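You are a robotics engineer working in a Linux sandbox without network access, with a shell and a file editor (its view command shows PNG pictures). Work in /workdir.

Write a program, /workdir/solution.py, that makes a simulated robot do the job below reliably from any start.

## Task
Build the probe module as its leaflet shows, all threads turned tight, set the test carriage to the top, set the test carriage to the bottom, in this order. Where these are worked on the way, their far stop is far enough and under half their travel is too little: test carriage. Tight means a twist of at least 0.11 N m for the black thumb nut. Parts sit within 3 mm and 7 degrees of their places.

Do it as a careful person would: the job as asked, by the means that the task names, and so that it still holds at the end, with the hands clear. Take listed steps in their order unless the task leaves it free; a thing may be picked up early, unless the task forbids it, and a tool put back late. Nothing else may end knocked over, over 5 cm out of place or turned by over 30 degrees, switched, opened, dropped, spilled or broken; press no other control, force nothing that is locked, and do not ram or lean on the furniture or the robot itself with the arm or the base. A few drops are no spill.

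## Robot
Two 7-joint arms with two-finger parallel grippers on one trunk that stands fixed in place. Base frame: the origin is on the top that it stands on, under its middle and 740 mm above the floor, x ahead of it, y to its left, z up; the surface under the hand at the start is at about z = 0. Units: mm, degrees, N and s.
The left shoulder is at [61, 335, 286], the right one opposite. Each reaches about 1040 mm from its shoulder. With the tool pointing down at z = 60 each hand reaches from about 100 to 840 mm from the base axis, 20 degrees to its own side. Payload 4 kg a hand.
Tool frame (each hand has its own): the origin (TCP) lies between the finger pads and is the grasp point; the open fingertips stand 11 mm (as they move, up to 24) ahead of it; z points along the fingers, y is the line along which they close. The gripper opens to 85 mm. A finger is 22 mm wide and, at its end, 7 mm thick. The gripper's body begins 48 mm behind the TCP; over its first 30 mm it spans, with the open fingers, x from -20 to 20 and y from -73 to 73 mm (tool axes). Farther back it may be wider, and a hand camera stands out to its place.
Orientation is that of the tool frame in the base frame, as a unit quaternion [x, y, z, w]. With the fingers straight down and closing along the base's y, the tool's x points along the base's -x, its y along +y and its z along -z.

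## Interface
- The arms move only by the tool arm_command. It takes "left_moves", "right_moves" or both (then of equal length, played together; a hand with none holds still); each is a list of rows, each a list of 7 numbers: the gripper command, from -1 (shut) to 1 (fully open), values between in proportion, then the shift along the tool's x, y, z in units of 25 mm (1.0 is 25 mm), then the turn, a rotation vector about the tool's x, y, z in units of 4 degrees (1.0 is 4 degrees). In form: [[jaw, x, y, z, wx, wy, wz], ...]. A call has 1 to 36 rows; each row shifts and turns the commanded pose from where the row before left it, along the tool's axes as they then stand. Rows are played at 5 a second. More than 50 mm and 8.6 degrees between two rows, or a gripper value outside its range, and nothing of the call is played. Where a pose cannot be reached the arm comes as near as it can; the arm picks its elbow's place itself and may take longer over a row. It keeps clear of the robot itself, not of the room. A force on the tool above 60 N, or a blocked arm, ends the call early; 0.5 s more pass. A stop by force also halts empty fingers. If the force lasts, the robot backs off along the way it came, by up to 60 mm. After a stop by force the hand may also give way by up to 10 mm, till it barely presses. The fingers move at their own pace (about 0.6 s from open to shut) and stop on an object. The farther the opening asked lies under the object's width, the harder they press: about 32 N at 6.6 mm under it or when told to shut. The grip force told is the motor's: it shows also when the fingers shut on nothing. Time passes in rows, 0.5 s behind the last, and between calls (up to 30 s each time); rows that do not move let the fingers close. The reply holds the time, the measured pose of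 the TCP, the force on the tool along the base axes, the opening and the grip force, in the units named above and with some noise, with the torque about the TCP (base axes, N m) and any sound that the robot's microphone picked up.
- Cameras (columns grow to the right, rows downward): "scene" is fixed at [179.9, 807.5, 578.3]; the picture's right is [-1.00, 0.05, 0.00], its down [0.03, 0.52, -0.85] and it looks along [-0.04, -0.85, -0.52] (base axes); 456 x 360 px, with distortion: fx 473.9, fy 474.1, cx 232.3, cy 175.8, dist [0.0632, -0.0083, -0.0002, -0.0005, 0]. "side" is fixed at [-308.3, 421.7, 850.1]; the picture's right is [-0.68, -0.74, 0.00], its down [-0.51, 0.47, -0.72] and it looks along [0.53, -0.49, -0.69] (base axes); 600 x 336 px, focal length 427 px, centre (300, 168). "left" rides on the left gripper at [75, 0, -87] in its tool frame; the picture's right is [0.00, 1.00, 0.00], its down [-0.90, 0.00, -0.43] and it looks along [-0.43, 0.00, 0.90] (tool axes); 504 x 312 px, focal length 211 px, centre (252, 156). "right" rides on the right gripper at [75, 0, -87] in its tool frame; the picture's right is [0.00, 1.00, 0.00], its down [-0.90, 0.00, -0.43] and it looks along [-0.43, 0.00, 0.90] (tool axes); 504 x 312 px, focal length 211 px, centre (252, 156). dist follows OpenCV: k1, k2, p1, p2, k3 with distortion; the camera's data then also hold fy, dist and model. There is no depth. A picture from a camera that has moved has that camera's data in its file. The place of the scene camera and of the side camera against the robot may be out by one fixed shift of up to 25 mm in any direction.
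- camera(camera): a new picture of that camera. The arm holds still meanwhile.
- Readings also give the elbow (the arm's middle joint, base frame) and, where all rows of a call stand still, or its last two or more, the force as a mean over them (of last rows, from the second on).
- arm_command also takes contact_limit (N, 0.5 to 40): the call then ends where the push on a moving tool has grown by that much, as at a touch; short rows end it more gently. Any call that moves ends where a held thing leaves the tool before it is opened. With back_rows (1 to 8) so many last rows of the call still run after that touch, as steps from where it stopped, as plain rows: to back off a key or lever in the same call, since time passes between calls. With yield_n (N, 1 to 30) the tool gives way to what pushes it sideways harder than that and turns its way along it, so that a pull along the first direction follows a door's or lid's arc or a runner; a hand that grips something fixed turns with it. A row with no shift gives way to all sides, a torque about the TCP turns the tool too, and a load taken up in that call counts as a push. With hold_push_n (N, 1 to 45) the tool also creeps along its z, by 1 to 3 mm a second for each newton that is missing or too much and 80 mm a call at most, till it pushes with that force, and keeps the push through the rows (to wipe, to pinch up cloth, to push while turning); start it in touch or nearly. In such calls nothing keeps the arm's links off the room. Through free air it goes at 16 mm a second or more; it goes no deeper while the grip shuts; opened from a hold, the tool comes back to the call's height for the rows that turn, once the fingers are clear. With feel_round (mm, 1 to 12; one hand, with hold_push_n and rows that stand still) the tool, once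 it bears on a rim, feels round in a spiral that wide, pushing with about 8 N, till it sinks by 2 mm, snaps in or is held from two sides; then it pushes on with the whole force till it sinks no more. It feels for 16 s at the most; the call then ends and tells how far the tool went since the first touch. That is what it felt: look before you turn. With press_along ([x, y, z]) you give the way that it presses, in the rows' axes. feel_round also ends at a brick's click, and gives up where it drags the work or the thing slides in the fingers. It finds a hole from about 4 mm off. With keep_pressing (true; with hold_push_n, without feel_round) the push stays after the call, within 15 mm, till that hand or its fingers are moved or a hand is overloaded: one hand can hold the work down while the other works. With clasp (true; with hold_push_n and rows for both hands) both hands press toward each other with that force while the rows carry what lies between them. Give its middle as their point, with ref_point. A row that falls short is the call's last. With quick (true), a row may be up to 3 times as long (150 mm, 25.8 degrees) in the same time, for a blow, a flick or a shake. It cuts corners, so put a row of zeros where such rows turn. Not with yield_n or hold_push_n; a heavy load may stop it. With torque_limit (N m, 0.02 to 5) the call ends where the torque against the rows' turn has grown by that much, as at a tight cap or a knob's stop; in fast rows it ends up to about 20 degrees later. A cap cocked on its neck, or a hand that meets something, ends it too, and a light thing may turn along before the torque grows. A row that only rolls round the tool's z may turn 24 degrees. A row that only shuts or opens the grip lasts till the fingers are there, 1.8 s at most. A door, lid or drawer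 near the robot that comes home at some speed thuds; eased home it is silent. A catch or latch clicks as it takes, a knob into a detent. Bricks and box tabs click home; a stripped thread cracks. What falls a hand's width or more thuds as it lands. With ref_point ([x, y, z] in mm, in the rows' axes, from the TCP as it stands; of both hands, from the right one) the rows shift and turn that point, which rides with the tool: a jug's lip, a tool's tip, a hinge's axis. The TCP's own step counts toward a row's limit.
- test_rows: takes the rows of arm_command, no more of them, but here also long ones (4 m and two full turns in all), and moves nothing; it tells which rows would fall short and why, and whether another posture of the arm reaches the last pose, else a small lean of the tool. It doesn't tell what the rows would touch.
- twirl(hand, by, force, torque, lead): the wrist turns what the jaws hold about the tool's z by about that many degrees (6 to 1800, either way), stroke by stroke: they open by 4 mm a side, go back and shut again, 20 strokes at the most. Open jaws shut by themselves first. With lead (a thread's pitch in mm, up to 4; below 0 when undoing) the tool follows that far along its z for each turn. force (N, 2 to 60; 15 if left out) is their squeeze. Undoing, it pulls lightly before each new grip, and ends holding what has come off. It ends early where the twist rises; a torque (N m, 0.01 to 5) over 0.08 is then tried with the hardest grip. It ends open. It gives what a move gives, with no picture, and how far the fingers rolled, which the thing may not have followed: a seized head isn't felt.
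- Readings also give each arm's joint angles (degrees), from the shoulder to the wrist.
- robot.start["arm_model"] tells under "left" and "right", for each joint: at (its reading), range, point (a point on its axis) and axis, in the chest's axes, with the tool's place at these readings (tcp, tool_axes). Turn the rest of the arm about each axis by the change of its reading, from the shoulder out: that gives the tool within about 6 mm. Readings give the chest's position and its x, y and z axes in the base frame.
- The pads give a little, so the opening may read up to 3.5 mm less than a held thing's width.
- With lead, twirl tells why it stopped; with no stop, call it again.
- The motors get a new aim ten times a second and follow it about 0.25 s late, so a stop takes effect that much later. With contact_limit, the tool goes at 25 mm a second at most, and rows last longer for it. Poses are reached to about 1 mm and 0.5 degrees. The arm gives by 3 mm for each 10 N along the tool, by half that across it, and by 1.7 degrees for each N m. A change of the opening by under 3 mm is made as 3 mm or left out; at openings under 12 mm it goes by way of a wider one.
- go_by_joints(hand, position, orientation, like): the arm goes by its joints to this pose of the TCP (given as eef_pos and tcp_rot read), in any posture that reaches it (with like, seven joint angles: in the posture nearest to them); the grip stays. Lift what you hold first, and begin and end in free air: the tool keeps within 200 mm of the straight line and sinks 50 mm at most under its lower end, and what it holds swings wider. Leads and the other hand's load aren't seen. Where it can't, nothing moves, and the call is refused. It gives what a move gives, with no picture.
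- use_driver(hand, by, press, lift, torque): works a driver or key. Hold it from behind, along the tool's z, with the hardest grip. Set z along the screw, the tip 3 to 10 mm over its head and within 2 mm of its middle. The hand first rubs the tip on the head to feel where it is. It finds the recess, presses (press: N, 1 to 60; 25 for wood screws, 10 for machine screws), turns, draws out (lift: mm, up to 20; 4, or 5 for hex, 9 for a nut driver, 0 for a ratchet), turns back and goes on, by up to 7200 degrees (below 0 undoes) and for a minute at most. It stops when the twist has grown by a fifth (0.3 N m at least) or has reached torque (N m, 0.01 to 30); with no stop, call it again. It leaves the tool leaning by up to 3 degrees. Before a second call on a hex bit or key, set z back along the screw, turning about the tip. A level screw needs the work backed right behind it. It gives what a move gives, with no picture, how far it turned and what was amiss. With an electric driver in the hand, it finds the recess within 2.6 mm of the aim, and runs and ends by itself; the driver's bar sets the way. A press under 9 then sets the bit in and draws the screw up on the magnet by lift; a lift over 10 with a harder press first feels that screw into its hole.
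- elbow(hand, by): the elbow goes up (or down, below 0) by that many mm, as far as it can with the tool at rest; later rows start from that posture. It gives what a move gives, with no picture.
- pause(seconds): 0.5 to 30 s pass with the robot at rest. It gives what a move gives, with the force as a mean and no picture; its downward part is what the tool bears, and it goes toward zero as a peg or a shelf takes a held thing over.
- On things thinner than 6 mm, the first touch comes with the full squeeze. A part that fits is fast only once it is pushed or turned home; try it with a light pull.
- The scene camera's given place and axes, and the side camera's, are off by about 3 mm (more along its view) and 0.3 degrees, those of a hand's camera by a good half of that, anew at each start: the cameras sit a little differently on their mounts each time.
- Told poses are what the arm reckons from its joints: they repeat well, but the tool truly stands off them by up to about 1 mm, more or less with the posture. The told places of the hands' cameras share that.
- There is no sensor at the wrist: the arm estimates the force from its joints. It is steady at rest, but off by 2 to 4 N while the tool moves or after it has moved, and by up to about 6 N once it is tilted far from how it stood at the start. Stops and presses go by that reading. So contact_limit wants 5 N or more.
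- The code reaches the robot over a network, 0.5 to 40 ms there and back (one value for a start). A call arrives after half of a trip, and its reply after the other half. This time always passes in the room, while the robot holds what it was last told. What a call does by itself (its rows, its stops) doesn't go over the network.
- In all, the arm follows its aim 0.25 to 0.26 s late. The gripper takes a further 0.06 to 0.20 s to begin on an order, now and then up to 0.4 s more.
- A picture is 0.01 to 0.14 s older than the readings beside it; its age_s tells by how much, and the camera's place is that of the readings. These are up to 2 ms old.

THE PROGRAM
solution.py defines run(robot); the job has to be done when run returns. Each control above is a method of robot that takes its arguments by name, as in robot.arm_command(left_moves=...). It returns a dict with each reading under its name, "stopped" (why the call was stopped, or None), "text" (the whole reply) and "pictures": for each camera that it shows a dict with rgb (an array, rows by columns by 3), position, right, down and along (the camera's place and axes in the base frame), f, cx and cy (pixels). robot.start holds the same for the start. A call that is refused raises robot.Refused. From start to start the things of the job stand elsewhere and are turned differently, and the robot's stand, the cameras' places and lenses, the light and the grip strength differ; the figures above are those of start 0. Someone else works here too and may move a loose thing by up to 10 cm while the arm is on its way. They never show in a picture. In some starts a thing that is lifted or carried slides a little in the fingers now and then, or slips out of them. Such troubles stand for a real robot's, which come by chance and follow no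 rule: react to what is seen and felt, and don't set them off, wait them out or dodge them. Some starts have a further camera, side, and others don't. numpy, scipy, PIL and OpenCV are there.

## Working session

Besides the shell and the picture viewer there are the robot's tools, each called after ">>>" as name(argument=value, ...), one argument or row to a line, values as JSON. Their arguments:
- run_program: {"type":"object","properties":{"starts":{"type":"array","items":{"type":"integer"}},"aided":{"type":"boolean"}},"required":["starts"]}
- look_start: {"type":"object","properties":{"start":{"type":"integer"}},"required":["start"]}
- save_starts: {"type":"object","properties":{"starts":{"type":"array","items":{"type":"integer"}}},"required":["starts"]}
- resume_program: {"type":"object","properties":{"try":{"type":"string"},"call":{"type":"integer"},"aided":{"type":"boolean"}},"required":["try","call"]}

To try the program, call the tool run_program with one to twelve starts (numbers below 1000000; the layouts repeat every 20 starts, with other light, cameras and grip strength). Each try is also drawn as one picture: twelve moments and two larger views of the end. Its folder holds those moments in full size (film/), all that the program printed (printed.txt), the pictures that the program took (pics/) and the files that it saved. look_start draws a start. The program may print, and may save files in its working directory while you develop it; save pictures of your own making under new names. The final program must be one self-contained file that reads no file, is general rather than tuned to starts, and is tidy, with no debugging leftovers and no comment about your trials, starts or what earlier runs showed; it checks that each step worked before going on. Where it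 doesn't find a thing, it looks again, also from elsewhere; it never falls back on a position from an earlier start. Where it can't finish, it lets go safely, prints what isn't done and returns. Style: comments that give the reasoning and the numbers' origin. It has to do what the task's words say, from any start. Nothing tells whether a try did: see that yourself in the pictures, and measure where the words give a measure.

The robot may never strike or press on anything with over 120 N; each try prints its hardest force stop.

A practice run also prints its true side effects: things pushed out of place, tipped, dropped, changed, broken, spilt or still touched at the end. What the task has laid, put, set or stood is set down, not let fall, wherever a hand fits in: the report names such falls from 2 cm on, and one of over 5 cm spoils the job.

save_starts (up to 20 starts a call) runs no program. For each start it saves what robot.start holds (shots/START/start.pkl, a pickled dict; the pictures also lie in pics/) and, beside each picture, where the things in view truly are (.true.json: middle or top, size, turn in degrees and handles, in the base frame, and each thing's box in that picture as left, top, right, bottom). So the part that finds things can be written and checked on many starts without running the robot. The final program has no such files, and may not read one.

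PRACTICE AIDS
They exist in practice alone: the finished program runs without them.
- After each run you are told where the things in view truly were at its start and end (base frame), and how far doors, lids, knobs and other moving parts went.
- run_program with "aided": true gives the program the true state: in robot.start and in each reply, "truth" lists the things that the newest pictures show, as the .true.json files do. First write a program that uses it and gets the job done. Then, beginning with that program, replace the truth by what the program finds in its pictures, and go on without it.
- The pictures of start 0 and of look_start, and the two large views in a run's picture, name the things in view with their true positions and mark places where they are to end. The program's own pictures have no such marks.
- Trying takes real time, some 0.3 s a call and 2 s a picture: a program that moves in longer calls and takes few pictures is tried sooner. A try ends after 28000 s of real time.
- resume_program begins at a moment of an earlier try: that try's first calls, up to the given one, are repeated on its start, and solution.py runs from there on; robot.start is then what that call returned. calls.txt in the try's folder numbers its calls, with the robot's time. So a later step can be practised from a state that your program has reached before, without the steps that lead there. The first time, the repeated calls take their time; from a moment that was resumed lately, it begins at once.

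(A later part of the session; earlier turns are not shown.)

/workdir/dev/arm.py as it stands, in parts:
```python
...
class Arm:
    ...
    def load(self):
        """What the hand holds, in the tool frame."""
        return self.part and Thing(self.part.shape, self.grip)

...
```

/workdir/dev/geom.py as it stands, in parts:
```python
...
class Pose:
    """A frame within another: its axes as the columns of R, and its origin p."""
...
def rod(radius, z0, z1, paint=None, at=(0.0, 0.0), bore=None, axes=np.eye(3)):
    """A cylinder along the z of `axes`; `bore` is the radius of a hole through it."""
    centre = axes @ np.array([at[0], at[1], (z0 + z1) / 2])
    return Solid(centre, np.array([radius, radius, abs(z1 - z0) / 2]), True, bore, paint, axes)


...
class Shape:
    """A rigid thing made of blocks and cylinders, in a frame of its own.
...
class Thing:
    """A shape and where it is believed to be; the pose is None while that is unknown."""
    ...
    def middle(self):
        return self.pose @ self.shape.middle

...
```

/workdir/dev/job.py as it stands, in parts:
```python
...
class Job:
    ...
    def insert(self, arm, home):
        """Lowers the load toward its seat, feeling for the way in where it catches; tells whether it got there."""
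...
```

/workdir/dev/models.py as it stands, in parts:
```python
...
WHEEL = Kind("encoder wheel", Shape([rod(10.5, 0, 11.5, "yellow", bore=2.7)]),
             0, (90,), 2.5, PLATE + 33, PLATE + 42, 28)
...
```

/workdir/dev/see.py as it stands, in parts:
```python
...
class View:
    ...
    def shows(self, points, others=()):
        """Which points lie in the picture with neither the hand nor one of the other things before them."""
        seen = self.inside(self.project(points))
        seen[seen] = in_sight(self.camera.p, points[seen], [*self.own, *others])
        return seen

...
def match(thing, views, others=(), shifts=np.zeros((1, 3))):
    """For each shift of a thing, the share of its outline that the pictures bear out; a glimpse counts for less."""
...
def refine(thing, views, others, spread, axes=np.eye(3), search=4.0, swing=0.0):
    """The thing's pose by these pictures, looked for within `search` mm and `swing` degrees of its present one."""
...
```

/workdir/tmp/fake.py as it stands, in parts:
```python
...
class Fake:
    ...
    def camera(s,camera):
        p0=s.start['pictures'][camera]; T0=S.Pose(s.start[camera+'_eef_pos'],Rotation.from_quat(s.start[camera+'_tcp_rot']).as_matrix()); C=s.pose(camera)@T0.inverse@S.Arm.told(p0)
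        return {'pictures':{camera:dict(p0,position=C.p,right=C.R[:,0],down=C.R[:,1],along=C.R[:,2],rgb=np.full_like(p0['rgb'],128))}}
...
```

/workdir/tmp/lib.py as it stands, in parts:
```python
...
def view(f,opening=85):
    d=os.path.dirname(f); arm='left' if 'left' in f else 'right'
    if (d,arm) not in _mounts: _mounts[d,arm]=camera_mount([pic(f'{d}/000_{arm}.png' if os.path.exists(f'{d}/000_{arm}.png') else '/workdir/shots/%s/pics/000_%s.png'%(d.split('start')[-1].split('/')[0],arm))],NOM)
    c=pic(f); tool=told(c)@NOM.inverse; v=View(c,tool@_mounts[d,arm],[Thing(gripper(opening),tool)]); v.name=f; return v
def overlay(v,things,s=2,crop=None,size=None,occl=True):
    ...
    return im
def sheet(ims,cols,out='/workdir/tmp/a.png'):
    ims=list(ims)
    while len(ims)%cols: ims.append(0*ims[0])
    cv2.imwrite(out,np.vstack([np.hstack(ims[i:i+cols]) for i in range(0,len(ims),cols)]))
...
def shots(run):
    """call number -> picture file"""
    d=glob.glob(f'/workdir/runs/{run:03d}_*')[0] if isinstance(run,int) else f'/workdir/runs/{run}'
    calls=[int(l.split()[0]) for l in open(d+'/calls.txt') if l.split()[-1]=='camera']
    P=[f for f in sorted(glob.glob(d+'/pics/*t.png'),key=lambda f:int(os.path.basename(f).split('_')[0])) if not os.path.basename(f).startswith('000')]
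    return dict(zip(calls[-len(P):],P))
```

>>> run_program(
  starts=[102,103],
)

```text
start 102: the program ran to its end; ended at 1188 s after 624 calls; force stops 0; side effects: none; picture: runs/058_start102/film.png
truly, at the start (base frame, mm): brass guide bush middle [384.0, 149.0, 10.0], turned -132.0 degrees; red probe plunger middle [281.0, -59.0, 28.0], turned 57.0 degrees; blue coil spring middle [196.0, 52.0, 17.0], turned -17.0 degrees; green sensor board middle [226.0, 201.0, 20.0], turned -108.0 degrees; small square motor middle [215.0, -34.0, 21.0], turned -106.0 degrees; spacer tube middle [41.0, -217.0, 29.0], turned 134.0 degrees; spacer tube middle [286.0, -107.0, 29.0], turned 178.0 degrees; white module cover middle [224.0, -238.0, 30.0], turned -32.0 degrees; yellow encoder wheel middle [131.0, -4.0, 6.0], turned -171.0 degrees; black thumb nut middle [326.0, -111.0, 7.0], turned -139.0 degrees; black thumb nut middle [203.0, -119.0, 7.0], turned 2.0 degrees; test carriage middle [315.0, 3.0, 63.0], slid to 0.0 (shut 0.0, open 150.0); probe module leaflet middle [509.0, -263.0, 133.0], turned -96.0 degrees; purple motor driver middle [305.0, 305.0, 13.0], turned -90.0 degrees; wooden parts holder middle [185.0, 214.0, 12.0], turned -108.0 degrees; yellow fuse module middle [235.0, 305.0, 14.0], turned -90.0 degrees
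truly, at the end (base frame, mm): brass guide bush middle [221.0, 5.0, 55.0], turned 50.0 degrees; red probe plunger middle [221.0, 6.0, 59.0], turned 117.0 degrees; blue coil spring middle [222.0, 6.0, 92.0], turned -106.0 degrees; green sensor board middle [242.0, 5.0, 75.0], turned -89.0 degrees; small square motor middle [266.0, 5.0, 76.0], turned -90.0 degrees; spacer tube middle [196.0, 5.0, 84.0], turned -121.0 degrees; spacer tube middle [294.0, 5.0, 84.0], turned 163.0 degrees; white module cover middle [245.0, 5.0, 86.0], turned -90.0 degrees; yellow encoder wheel middle [266.0, 5.0, 94.0], turned 161.0 degrees; black thumb nut middle [196.0, 5.0, 123.0], turned 96.0 degrees; black thumb nut middle [294.0, 5.0, 123.0], turned -81.0 degrees; test carriage middle [315.0, 3.0, 63.0], slid to -0.0 (shut 0.0, open 150.0)
truly, parts that move: test carriage slides from 0 (shut) to 150 (open) mm: 0 at the start, 0 to 150 on the way, -0 at the end

start 103: the program ran to its end; ended at 990 s after 536 calls; force stops 0; side effects: none; picture: runs/058_start103/film.png
truly, at the start (base frame, mm): brass guide bush middle [186.0, -92.0, 10.0], turned -36.0 degrees; red probe plunger middle [485.0, 178.0, 28.0], turned -114.0 degrees; blue coil spring middle [184.0, 121.0, 17.0], turned -140.0 degrees; green sensor board middle [358.0, 55.0, 20.0], turned -120.0 degrees; small square motor middle [389.0, -124.0, 21.0], turned -58.0 degrees; spacer tube middle [385.0, -256.0, 29.0], turned 150.0 degrees; spacer tube middle [449.0, -136.0, 29.0], turned -46.0 degrees; white module cover middle [280.0, -243.0, 30.0], turned 85.0 degrees; yellow encoder wheel middle [319.0, -353.0, 6.0], turned -88.0 degrees; black thumb nut middle [461.0, -188.0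, 7.0], turned 107.0 degrees; black thumb nut middle [281.0, -37.0, 7.0], turned -116.0 degrees; test carriage middle [415.0, 3.0, 63.0], slid to 0.0 (shut 0.0, open 150.0); wooden parts holder middle [320.0, 77.0, 12.0], turned -120.0 degrees
truly, at the end (base frame, mm): brass guide bush middle [321.0, 5.0, 55.0], turned 165.0 degrees; red probe plunger middle [321.0, 5.0, 59.0], turned -99.0 degrees; blue coil spring middle [321.0, 5.0, 92.0], turned -170.0 degrees; green sensor board middle [342.0, 5.0, 75.0], turned -90.0 degrees; small square motor middle [366.0, 6.0, 76.0], turned -180.0 degrees; spacer tube middle [296.0, 5.0, 84.0], turned -106.0 degrees; spacer tube middle [394.0, 5.0, 84.0], turned 29.0 degrees; white module cover middle [345.0, 6.0, 86.0], turned -90.0 degrees; yellow encoder wheel middle [366.0, 6.0, 94.0], turned 46.0 degrees; black thumb nut middle [394.0, 5.0, 123.0], turned 115.0 degrees; black thumb nut middle [296.0, 5.0, 123.0], turned 131.0 degrees; test carriage middle [415.0, 3.0, 63.0], slid to -0.0 (shut 0.0, open 150.0)
truly, parts that move: test carriage slides from 0 (shut) to 150 (open) mm: 0 at the start, 0 to 150 on the way, -0 at the end
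```

>>> run_program(
  starts=[104,105],
)

```text
start 104: the program ran to its end; ended at 941 s after 519 calls; force stops 0; side effects: none; picture: runs/059_start104/film.png
truly, at the start (base frame, mm): brass guide bush middle [180.0, -82.0, 10.0], turned 43.0 degrees; red probe plunger middle [345.0, 105.0, 28.0], turned 58.0 degrees; blue coil spring middle [441.0, -137.0, 17.0], turned 126.0 degrees; green sensor board middle [369.0, 226.0, 20.0], turned -105.0 degrees; small square motor middle [284.0, -253.0, 21.0], turned 1.0 degrees; spacer tube middle [235.0, -245.0, 29.0], turned -131.0 degrees; spacer tube middle [154.0, -39.0, 29.0], turned -121.0 degrees; white module cover middle [350.0, -34.0, 30.0], turned 118.0 degrees; yellow encoder wheel middle [448.0, -236.0, 6.0], turned -14.0 degrees; black thumb nut middle [345.0, -174.0, 7.0], turned -72.0 degrees; black thumb nut middle [325.0, -282.0, 7.0], turned 92.0 degrees; test carriage middle [415.0, 53.0, 63.0], slid to 0.0 (shut 0.0, open 150.0); wooden parts holder middle [327.0, 237.0, 12.0], turned -105.0 degrees; probe module leaflet middle [626.0, -217.0, 133.0], turned -90.0 degrees
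truly, at the end (base frame, mm): brass guide bush middle [321.0, 55.0, 55.0], turned 59.0 degrees; red probe plunger middle [321.0, 56.0, 59.0], turned -17.0 degrees; blue coil spring middle [320.0, 57.0, 92.0], turned 111.0 degrees; green sensor board middle [342.0, 55.0, 75.0], turned -90.0 degrees; small square motor middle [366.0, 55.0, 76.0], turned 0.0 degrees; spacer tube middle [394.0, 55.0, 84.0], turned -101.0 degrees; spacer tube middle [296.0, 55.0, 84.0], turned -135.0 degrees; white module cover middle [346.0, 55.0, 86.0], turned 90.0 degrees; yellow encoder wheel middle [366.0, 55.0, 94.0], turned 16.0 degrees; black thumb nut middle [296.0, 55.0, 123.0], turned -29.0 degrees; black thumb nut middle [394.0, 55.0, 123.0], turned 76.0 degrees; test carriage middle [415.0, 53.0, 63.0], slid to -0.0 (shut 0.0, open 150.0)
truly, parts that move: test carriage slides from 0 (shut) to 150 (open) mm: 0 at the start, 0 to 150 on the way, -0 at the end

start 105: the program ran to its end; ended at 2033 s after 1069 calls; force stops 0; side effects: none; picture: runs/059_start105/film.png
truly, at the start (base frame, mm): brass guide bush middle [238.0, 208.0, 10.0], turned -152.0 degrees; red probe plunger middle [413.0, 191.0, 28.0], turned 146.0 degrees; blue coil spring middle [375.0, 191.0, 17.0], turned 54.0 degrees; green sensor board middle [184.0, 135.0, 20.0], turned -78.0 degrees; small square motor middle [113.0, 32.0, 21.0], turned 48.0 degrees; spacer tube middle [364.0, 3.0, 29.0], turned -172.0 degrees; spacer tube middle [374.0, -64.0, 29.0], turned 31.0 degrees; white module cover middle [267.0, -171.0, 30.0], turned -78.0 degrees; yellow encoder wheel middle [252.0, 60.0, 6.0], turned 43.0 degrees; black thumb nut middle [293.0, -299.0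, 7.0], turned 18.0 degrees; black thumb nut middle [414.0, -164.0, 7.0], turned 166.0 degrees; test carriage middle [365.0, 53.0, 63.0], slid to 0.0 (shut 0.0, open 150.0); purple motor driver middle [355.0, 355.0, 13.0], turned -90.0 degrees; probe module leaflet middle [571.0, -218.0, 133.0], turned -95.0 degrees; yellow fuse module middle [285.0, 355.0, 14.0], turned -90.0 degrees; purple motor driver middle [355.0, 420.0, 13.0], turned -90.0 degrees
truly, at the end (base frame, mm): brass guide bush middle [271.0, 55.0, 55.0], turned -136.0 degrees; red probe plunger middle [271.0, 55.0, 59.0], turned 161.0 degrees; blue coil spring middle [270.0, 55.0, 92.0], turned -64.0 degrees; green sensor board middle [292.0, 55.0, 75.0], turned -90.0 degrees; small square motor middle [316.0, 55.0, 76.0], turned -180.0 degrees; spacer tube middle [344.0, 55.0, 84.0], turned -67.0 degrees; spacer tube middle [246.0, 55.0, 84.0], turned 47.0 degrees; white module cover middle [294.0, 56.0, 86.0], turned 90.0 degrees; black thumb nut middle [246.0, 55.0, 123.0], turned 24.0 degrees; black thumb nut middle [344.0, 55.0, 123.0], turned -155.0 degrees; test carriage middle [365.0, 53.0, 63.0], slid to -0.0 (shut 0.0, open 150.0)
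truly, parts that move: test carriage slides from 0 (shut) to 150 (open) mm: 0 at the start, 0 to 150 on the way, -0 at the end
```

View /workdir/runs/059_start105/film.png

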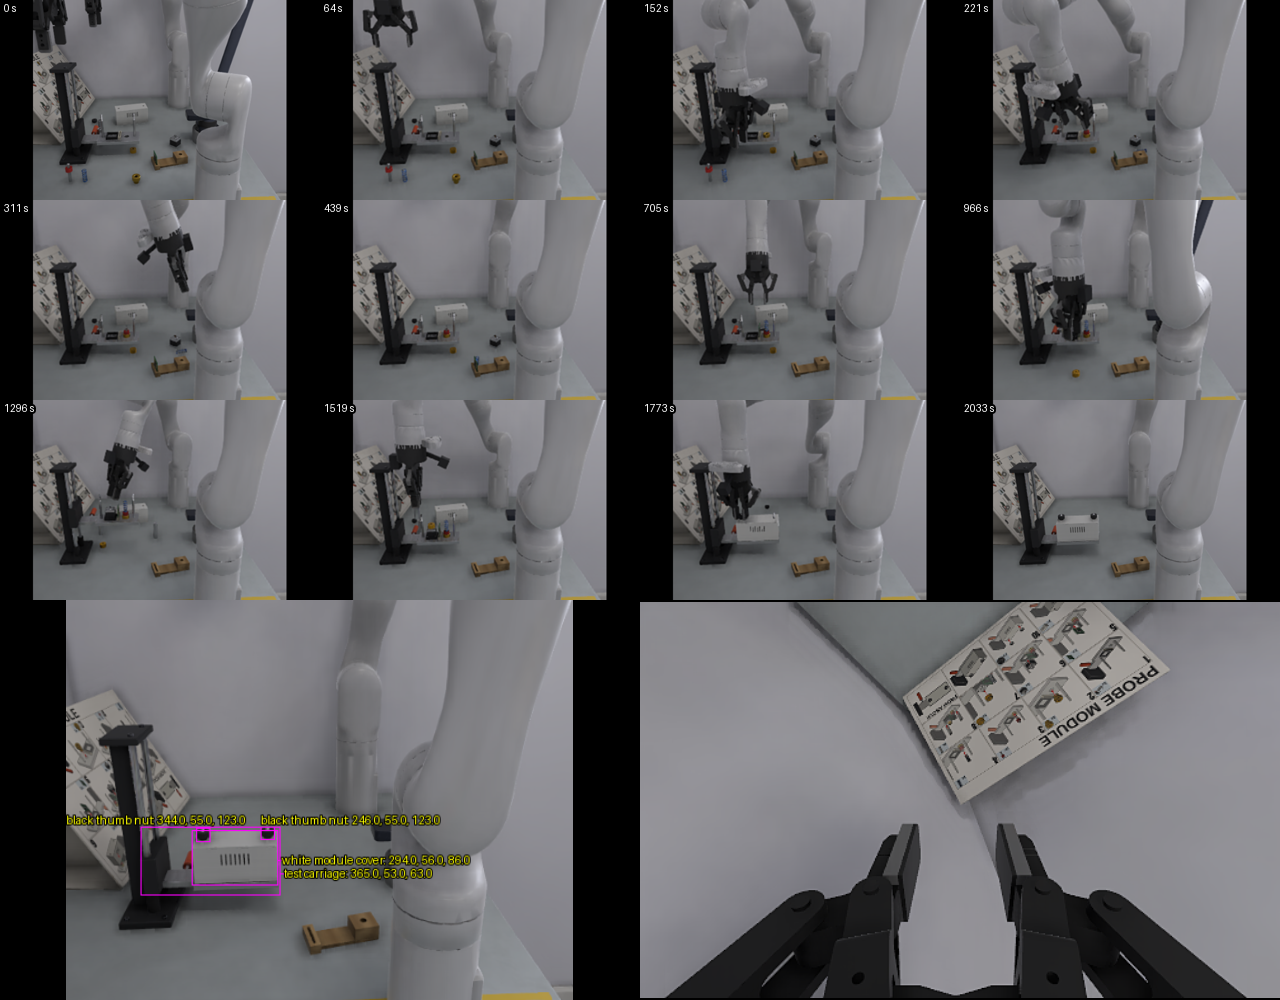

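```bash
cd /workdir && export OMP_NUM_THREADS=1 && cat runs/059_start105/printed.txt; ls runs/059_start105/pics | wc -l; ls runs/059_start105/pics | head -8; python - <<'EOF'
import sys; sys.path.insert(0,'/workdir/tmp')
from lib import *
S=shots('059_start105'); ks=sorted(S); print(len(ks),ks[0],ks[-1]); print(json.load(open(S[ks[5]][:-4]+'.json')).keys())
ims=[]
for c in ks[10::3]:
    im=cv2.resize(cv2.imread(S[c]),(168,104),interpolation=cv2.INTER_AREA); im=(255*(im/255.)**.7).astype(np.uint8); cv2.putText(im,str(c),(2,12),0,.45,(0,255,255),1); ims.append(im)
sheet(ims,9)
EOF
```

```text
450
000_left.json
000_left.png
000_right.json
000_right.png
000_scene.json
000_scene.png
000_side.json
000_side.png
221 1 1066
dict_keys(['position', 'right', 'down', 'along', 'f', 'cx', 'cy', 'age_s'])
```

View /workdir/tmp/a.png

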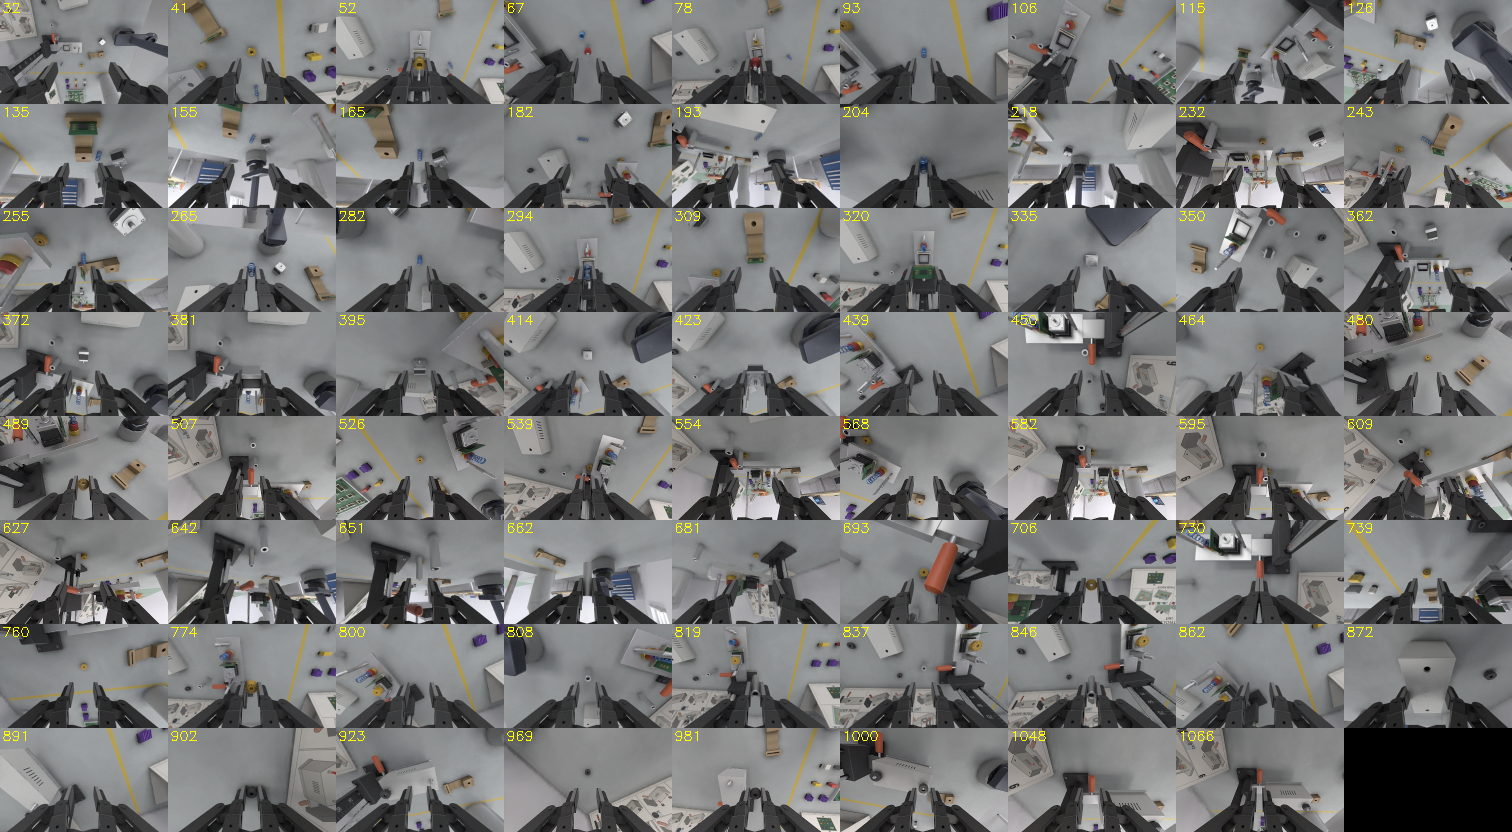

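```bash
cd /workdir && export OMP_NUM_THREADS=1 && python - <<'EOF'
import sys; sys.path.insert(0,'/workdir/tmp')
from lib import *
S=shots('059_start105'); ks=[k for k in sorted(S) if 776<k<885]; print(ks)
w=Thing(WHEEL.shape,Pose([316,55,88])); big=Thing(Shape([rod(20,-10,20)]),w.pose); ims=[]
for c in ks:
    v=view(S[c],30)
    if v.shows(w.middle[None])[0] and np.linalg.norm(v.camera.p-w.middle)<240:
        im=overlay(v,[],crop=big,size=300); cv2.putText(im,str(c),(2,14),0,.5,(0,255,255),1); ims.append(im)
        last=overlay(v,[w],crop=big,size=300)
sheet(ims[:9]+[last],5)
EOF
```

```text
[797, 800, 803, 806, 808, 812, 815, 819, 821, 832, 837, 839, 843, 846, 850, 852, 862, 866, 868, 872, 878, 880]
```

View /workdir/tmp/a.png

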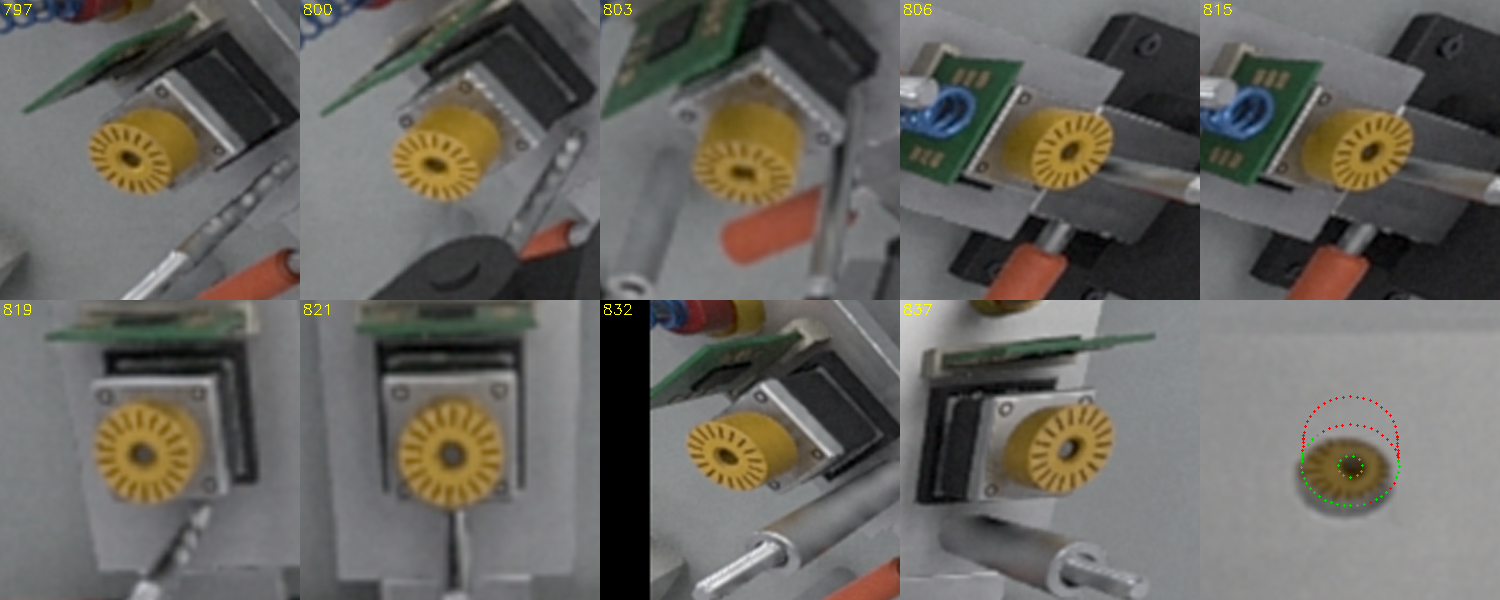

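```bash
cd /workdir && export OMP_NUM_THREADS=1 && python - <<'EOF'
import sys; sys.path.insert(0,'/workdir/tmp')
from lib import *
S=shots('059_start105'); V=[view(S[c],30) for c in (797,800,806,832,837,862)]
w=Thing(WHEEL.shape,Pose([316,55,88])); p=refine(w,V,[],[2,2,4,.01,.01,.01],search=5); print(p.p, 'middle z',p.p[2]+5.75, match(Thing(w.shape,p),V))
EOF
```

```text
[315.48  55.63  88.78] middle z 94.53486386770268 [0.72]
```

>>> run_program(
  starts=[106,107],
)

```text
start 106: the program ran to its end; ended at 894 s after 479 calls; force stops 0; side effects: none; picture: runs/060_start106/film.png
truly, at the start (base frame, mm): brass guide bush middle [408.0, 150.0, 10.0], turned -77.0 degrees; red probe plunger middle [156.0, -9.0, 28.0], turned -141.0 degrees; blue coil spring middle [279.0, 156.0, 17.0], turned -43.0 degrees; green sensor board middle [304.0, 86.0, 20.0], turned -88.0 degrees; small square motor middle [238.0, -141.0, 21.0], turned 115.0 degrees; spacer tube middle [333.0, -268.0, 29.0], turned 176.0 degrees; spacer tube middle [192.0, -63.0, 29.0], turned 163.0 degrees; white module cover middle [238.0, -314.0, 30.0], turned 11.0 degrees; yellow encoder wheel middle [276.0, -58.0, 6.0], turned 102.0 degrees; black thumb nut middle [287.0, -140.0, 7.0], turned -46.0 degrees; black thumb nut middle [75.0, -141.0, 7.0], turned -141.0 degrees; test carriage middle [365.0, 3.0, 63.0], slid to 0.0 (shut 0.0, open 150.0); probe module leaflet middle [540.0, -248.0, 133.0], turned -100.0 degrees; wooden parts holder middle [260.0, 84.0, 12.0], turned -88.0 degrees; purple motor driver middle [355.0, 305.0, 13.0], turned -90.0 degrees; yellow fuse module middle [285.0, 305.0, 14.0], turned -90.0 degrees
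truly, at the end (base frame, mm): brass guide bush middle [271.0, 5.0, 55.0], turned -93.0 degrees; red probe plunger middle [271.0, 5.0, 59.0], turned -111.0 degrees; blue coil spring middle [271.0, 5.0, 92.0], turned -27.0 degrees; green sensor board middle [292.0, 5.0, 75.0], turned -90.0 degrees; small square motor middle [316.0, 5.0, 76.0], turned 180.0 degrees; spacer tube middle [246.0, 5.0, 84.0], turned -79.0 degrees; spacer tube middle [344.0, 5.0, 84.0], turned -153.0 degrees; white module cover middle [294.0, 5.0, 86.0], turned 90.0 degrees; yellow encoder wheel middle [316.0, 5.0, 94.0], turned -153.0 degrees; black thumb nut middle [246.0, 5.0, 123.0], turned -161.0 degrees; black thumb nut middle [344.0, 5.0, 123.0], turned 73.0 degrees; test carriage middle [365.0, 3.0, 63.0], slid to -0.0 (shut 0.0, open 150.0)
truly, parts that move: test carriage slides from 0 (shut) to 150 (open) mm: 0 at the start, 0 to 150 on the way, -0 at the end

start 107: the program ran to its end; ended at 1076 s after 573 calls; force stops 0; side effects: none; picture: runs/060_start107/film.png
truly, at the start (base frame, mm): brass guide bush middle [194.0, -27.0, 10.0], turned 31.0 degrees; red probe plunger middle [352.0, 10.0, 28.0], turned -158.0 degrees; blue coil spring middle [340.0, -80.0, 17.0], turned -26.0 degrees; green sensor board middle [389.0, 157.0, 20.0], turned -89.0 degrees; small square motor middle [299.0, -262.0, 21.0], turned -30.0 degrees; spacer tube middle [375.0, -358.0, 29.0], turned 145.0 degrees; spacer tube middle [260.0, -16.0, 29.0], turned -172.0 degrees; white module cover middle [183.0, -183.0, 30.0], turned -154.0 degrees; yellow encoder wheel middle [418.0, -47.0, 6.0], turned 67.0 degrees; black thumb nut middle [328.0, -120.0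, 7.0], turned 119.0 degrees; black thumb nut middle [287.0, -83.0, 7.0], turned -92.0 degrees; test carriage middle [415.0, 53.0, 63.0], slid to 0.0 (shut 0.0, open 150.0); probe module leaflet middle [597.0, -200.0, 133.0], turned -99.0 degrees; wooden parts holder middle [345.0, 156.0, 12.0], turned -89.0 degrees; purple motor driver middle [405.0, 355.0, 13.0], turned -90.0 degrees; yellow fuse module middle [335.0, 355.0, 14.0], turned -90.0 degrees
truly, at the end (base frame, mm): brass guide bush middle [321.0, 55.0, 55.0], turned 32.0 degrees; red probe plunger middle [321.0, 55.0, 59.0], turned -68.0 degrees; blue coil spring middle [321.0, 56.0, 92.0], turned -1.0 degrees; small square motor middle [366.0, 56.0, 76.0], turned 90.0 degrees; spacer tube middle [296.0, 55.0, 84.0], turned 174.0 degrees; spacer tube middle [394.0, 55.0, 84.0], turned -158.0 degrees; white module cover middle [345.0, 55.0, 86.0], turned -90.0 degrees; yellow encoder wheel middle [366.0, 56.0, 94.0], turned -114.0 degrees; black thumb nut middle [296.0, 55.0, 123.0], turned 175.0 degrees; black thumb nut middle [394.0, 55.0, 123.0], turned -130.0 degrees; test carriage middle [415.0, 53.0, 63.0], slid to -0.0 (shut 0.0, open 150.0)
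truly, parts that move: test carriage slides from 0 (shut) to 150 (open) mm: 0 at the start, 0 to 150 on the way, -0 at the end
```

>>> run_program(
  starts=[108,109],
)

```text
start 108: the program ran to its end; ended at 951 s after 508 calls; force stops 0; side effects: none; picture: runs/061_start108/film.png
truly, at the start (base frame, mm): brass guide bush middle [172.0, 154.0, 10.0], turned 176.0 degrees; red probe plunger middle [516.0, 96.0, 28.0], turned -96.0 degrees; blue coil spring middle [305.0, 46.0, 17.0], turned 162.0 degrees; green sensor board middle [382.0, 120.0, 20.0], turned -83.0 degrees; small square motor middle [239.0, 22.0, 21.0], turned -49.0 degrees; spacer tube middle [324.0, -173.0, 29.0], turned 9.0 degrees; spacer tube middle [156.0, -38.0, 29.0], turned -38.0 degrees; white module cover middle [322.0, -298.0, 30.0], turned -119.0 degrees; yellow encoder wheel middle [454.0, 173.0, 6.0], turned 62.0 degrees; black thumb nut middle [255.0, -149.0, 7.0], turned -159.0 degrees; black thumb nut middle [442.0, -98.0, 7.0], turned -169.0 degrees; test carriage middle [415.0, 3.0, 63.0], slid to 0.0 (shut 0.0, open 150.0); purple motor driver middle [405.0, 305.0, 13.0], turned -90.0 degrees; yellow fuse module middle [335.0, 305.0, 14.0], turned -90.0 degrees; wooden parts holder middle [339.0, 115.0, 12.0], turned -83.0 degrees; purple motor driver middle [405.0, 370.0, 13.0], turned -90.0 degrees
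truly, at the end (base frame, mm): brass guide bush middle [321.0, 5.0, 55.0], turned -48.0 degrees; red probe plunger middle [321.0, 4.0, 59.0], turned -21.0 degrees; green sensor board middle [342.0, 5.0, 75.0], turned -90.0 degrees; small square motor middle [366.0, 5.0, 76.0], turned 0.0 degrees; spacer tube middle [296.0, 5.0, 84.0], turned 99.0 degrees; spacer tube middle [394.0, 5.0, 84.0], turned 22.0 degrees; white module cover middle [346.0, 5.0, 86.0], turned -90.0 degrees; yellow encoder wheel middle [366.0, 5.0, 94.0], turned -58.0 degrees; black thumb nut middle [394.0, 5.0, 123.0], turned -176.0 degrees; black thumb nut middle [296.0, 5.0, 123.0], turned 78.0 degrees; test carriage middle [415.0, 3.0, 63.0], slid to -0.0 (shut 0.0, open 150.0)
truly, parts that move: test carriage slides from 0 (shut) to 150 (open) mm: 0 at the start, 0 to 150 on the way, -0 at the end

start 109: the program ran to its end; ended at 938 s after 481 calls; force stops 0; side effects: none; picture: runs/061_start109/film.png
truly, at the start (base frame, mm): brass guide bush middle [308.0, -257.0, 10.0], turned 102.0 degrees; red probe plunger middle [280.0, 101.0, 28.0], turned 70.0 degrees; blue coil spring middle [200.0, 122.0, 17.0], turned -152.0 degrees; green sensor board middle [346.0, 176.0, 20.0], turned -88.0 degrees; small square motor middle [95.0, 144.0, 21.0], turned 65.0 degrees; spacer tube middle [242.0, 29.0, 29.0], turned 5.0 degrees; spacer tube middle [346.0, 11.0, 29.0], turned -25.0 degrees; white module cover middle [382.0, -107.0, 30.0], turned -37.0 degrees; yellow encoder wheel middle [300.0, -310.0, 6.0], turned 108.0 degrees; black thumb nut middle [427.0, -243.0, 7.0], turned 174.0 degrees; black thumb nut middle [172.0, -132.0, 7.0], turned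 85.0 degrees; test carriage middle [415.0, 53.0, 63.0], slid to 0.0 (shut 0.0, open 150.0); probe module leaflet middle [600.0, -198.0, 133.0], turned -97.0 degrees; wooden parts holder middle [302.0, 174.0, 12.0], turned -88.0 degrees; yellow fuse module middle [335.0, 355.0, 14.0], turned -90.0 degrees; purple motor driver middle [405.0, 355.0, 13.0], turned -90.0 degrees
truly, at the end (base frame, mm): brass guide bush middle [321.0, 55.0, 55.0], turned 140.0 degrees; red probe plunger middle [321.0, 55.0, 59.0], turned 130.0 degrees; blue coil spring middle [321.0, 56.0, 92.0], turned -137.0 degrees; green sensor board middle [342.0, 55.0, 75.0], turned -89.0 degrees; small square motor middle [366.0, 55.0, 76.0], turned 0.0 degrees; spacer tube middle [296.0, 55.0, 84.0], turned -39.0 degrees; spacer tube middle [394.0, 55.0, 84.0], turned -115.0 degrees; white module cover middle [345.0, 55.0, 86.0], turned -90.0 degrees; yellow encoder wheel middle [366.0, 55.0, 94.0], turned 134.0 degrees; black thumb nut middle [296.0, 55.0, 123.0], turned 102.0 degrees; black thumb nut middle [394.0, 55.0, 123.0], turned 58.0 degrees; test carriage middle [415.0, 53.0, 63.0], slid to -0.0 (shut 0.0, open 150.0)
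truly, parts that move: test carriage slides from 0 (shut) to 150 (open) mm: 0 at the start, 0 to 150 on the way, -0 at the end
```

```bash
cd /workdir; cmp solution.py tmp/final_v1.py && echo same; ls runs | tail -12; sed -n 1,120p tmp/lib.py
```

```text
same
055_start89
056_start58
057_start100
057_start101
058_start102
058_start103
059_start104
059_start105
060_start106
060_start107
061_start108
061_start109
import sys,json,glob,pickle,time,os
for _m in ('head','geom','chain','models','see','find'):
    if os.path.exists(f'/workdir/dev/{_m}.py'): exec(compile(open(f'/workdir/dev/{_m}.py').read(),_m+'.py','exec'))
def note(*a): pass
class DBG: pass
np.set_printoptions(precision=2,suppress=True,linewidth=170)
_a=np.radians(25.5)
NOM=Pose([75,0,-87.3],np.array([[0,1,0],[-np.cos(_a),0,-np.sin(_a)],[-np.sin(_a),0,np.cos(_a)]]).T)
def pic(f):
    c=json.load(open(f[:-4]+'.json')); c['rgb']=cv2.imread(f)[...,::-1]; return c
def told(c): return Pose(c['position'],Rotation.from_matrix(np.array([c['right'],c['down'],c['along']]).T).as_matrix())
_mounts={}
def view(f,opening=85):
    d=os.path.dirname(f); arm='left' if 'left' in f else 'right'
    if (d,arm) not in _mounts: _mounts[d,arm]=camera_mount([pic(f'{d}/000_{arm}.png' if os.path.exists(f'{d}/000_{arm}.png') else '/workdir/shots/%s/pics/000_%s.png'%(d.split('start')[-1].split('/')[0],arm))],NOM)
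    c=pic(f); tool=told(c)@NOM.inverse; v=View(c,tool@_mounts[d,arm],[Thing(gripper(opening),tool)]); v.name=f; return v
def overlay(v,things,s=2,crop=None,size=None,occl=True):
    E=[v.outline(t,[o for o in things if o is not t] if occl else []) for t in things]
    if crop is None: M=np.array([[s,0,s/2-.5],[0,s,s/2-.5]],float); sz=(504*s,312*s)
    else:
        c=v.project(crop.middle); h=np.abs(v.project(crop.pose@crop.shape.skin)-c).max()+8; s=size/2/h; M=np.array([[s,0,size/2-s*c[0]],[0,s,size/2-s*c[1]]]); sz=(size,size)
    im=cv2.warpAffine((255*(v.rgb[...,::-1]/255.)**.75).astype(np.uint8),M,sz,flags=cv2.INTER_CUBIC)
    for e in E:
        if not len(e.points): continue
        a=v.agreement(e,np.zeros((1,3)))[0]
        for p,w in zip(e.pixels,a): cv2.circle(im,tuple((M[:,:2]@p+M[:,2]).round().astype(int).tolist()),1,(0,220,0) if w>.4 else (0,0,255),-1)
    return im
def sheet(ims,cols,out='/workdir/tmp/a.png'):
    ims=list(ims)
    while len(ims)%cols: ims.append(0*ims[0])
    cv2.imwrite(out,np.vstack([np.hstack(ims[i:i+cols]) for i in range(0,len(ims),cols)]))
from t15 import truth
NAMES={'brass guide bush':BUSH,'red probe plunger':PLUNGER,'blue coil spring':SPRING,'green sensor board':BOARD,'small square motor':MOTOR,'spacer tube':TUBE,'white module cover':COVER,'yellow encoder wheel':WHEEL,'black thumb nut':NUT}
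def world(n):
    T=truth(n); get=lambda k:[t for t in T if t['name']==k]
    c=get('test carriage')[0]['centre']; S=Pose([round((c[0]-69.7)/5)*5,c[1]+2,0]); l=get('probe module leaflet')[0]
    W=dict(S=S,leaflet=Pose([*l['centre'][:2],0],turn(UP,l['yaw']+90.))@Pose([-96.5,0,0]),parts=[])
    for k,K in NAMES.items():
        for t in get(k):
            p=Part(K,Pose([*t['centre'][:2],max(0,t['foot_top_z'][0]) if t.get('tilt',0)<5 and 'foot_top_z' in t else 0],turn(UP,t['yaw']+(90. if K in(COVER,BOARD) else 0.)))); p.t=t; W['parts'].append(p)
    W['holder']=[p for p in W['parts'] if p.kind is BOARD][0].pose
    W['fixed']=[Thing(CARRIAGE,S),Thing(COLUMN,S),Thing(MAST,Pose()),Thing(LEAFLET,W['leaflet']),Thing(HOLDER.shape,W['holder'])]+[Thing(ARM_FOOT,Pose([61,y,286])) for y in(335,-335)]
    return W
def survey(n):
    d=glob.glob(f'/workdir/runs/01[89]_start{n}/pics')[0]
    return [view(f) for f in sorted(glob.glob(d+'/*t.png'))]
def shots(run):
    """call number -> picture file"""
    d=glob.glob(f'/workdir/runs/{run:03d}_*')[0] if isinstance(run,int) else f'/workdir/runs/{run}'
    calls=[int(l.split()[0]) for l in open(d+'/calls.txt') if l.split()[-1]=='camera']
    P=[f for f in sorted(glob.glob(d+'/pics/*t.png'),key=lambda f:int(os.path.basename(f).split('_')[0])) if not os.path.basename(f).startswith('000')]
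    return dict(zip(calls[-len(P):],P))
```

```bash
cd /workdir; export OMP_NUM_THREADS=1; cat > tmp/cs.py <<'E'
import sys; sys.path.insert(0,'/workdir/tmp')
from lib import *
for run in sys.argv[1:]:
    S=shots(run)
    ims=[]
    for c,f in S.items():
        im=cv2.resize(cv2.imread(f),(202,125),interpolation=cv2.INTER_AREA)
        cv2.putText(im,f'{c}{"L" if "left" in f else "R"}',(2,12),0,.45,(0,0,255),1)
        ims.append(im)
    print(run,len(ims))
    sheet(ims,10,f'/workdir/tmp/cs_{run}.png')
E
python tmp/cs.py 057_start100 057_start101 058_start102 058_start103 059_start104 060_start106 060_start107 061_start108 061_start109; ls runs/060_start107; head -30 runs/060_start107/calls.txt
```

```text
057_start100 93
057_start101 102
058_start102 122
058_start103 98
059_start104 97
060_start106 93
060_start107 117
061_start108 98
061_start109 93
calls.txt
film
film.png
pics
printed.txt
solution.py
1 0.3 s camera
2 0.3 s camera
3 1.2 s arm_command
4 3.6 s go_by_joints
5 17.3 s go_by_joints
6 18.2 s arm_command
7 18.2 s camera
8 20.1 s go_by_joints
9 21.0 s arm_command
10 21.1 s camera
11 23.2 s go_by_joints
12 24.1 s arm_command
13 24.1 s camera
14 26.0 s go_by_joints
15 26.9 s arm_command
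16 26.9 s camera
17 42.4 s go_by_joints
18 43.3 s arm_command
19 43.3 s camera
20 45.8 s go_by_joints
21 58.7 s go_by_joints
22 59.6 s arm_command
23 59.6 s camera
24 61.6 s go_by_joints
25 62.5 s arm_command
26 62.5 s camera
27 64.7 s go_by_joints
28 65.6 s arm_command
29 65.6 s camera
30 67.5 s go_by_joints
```

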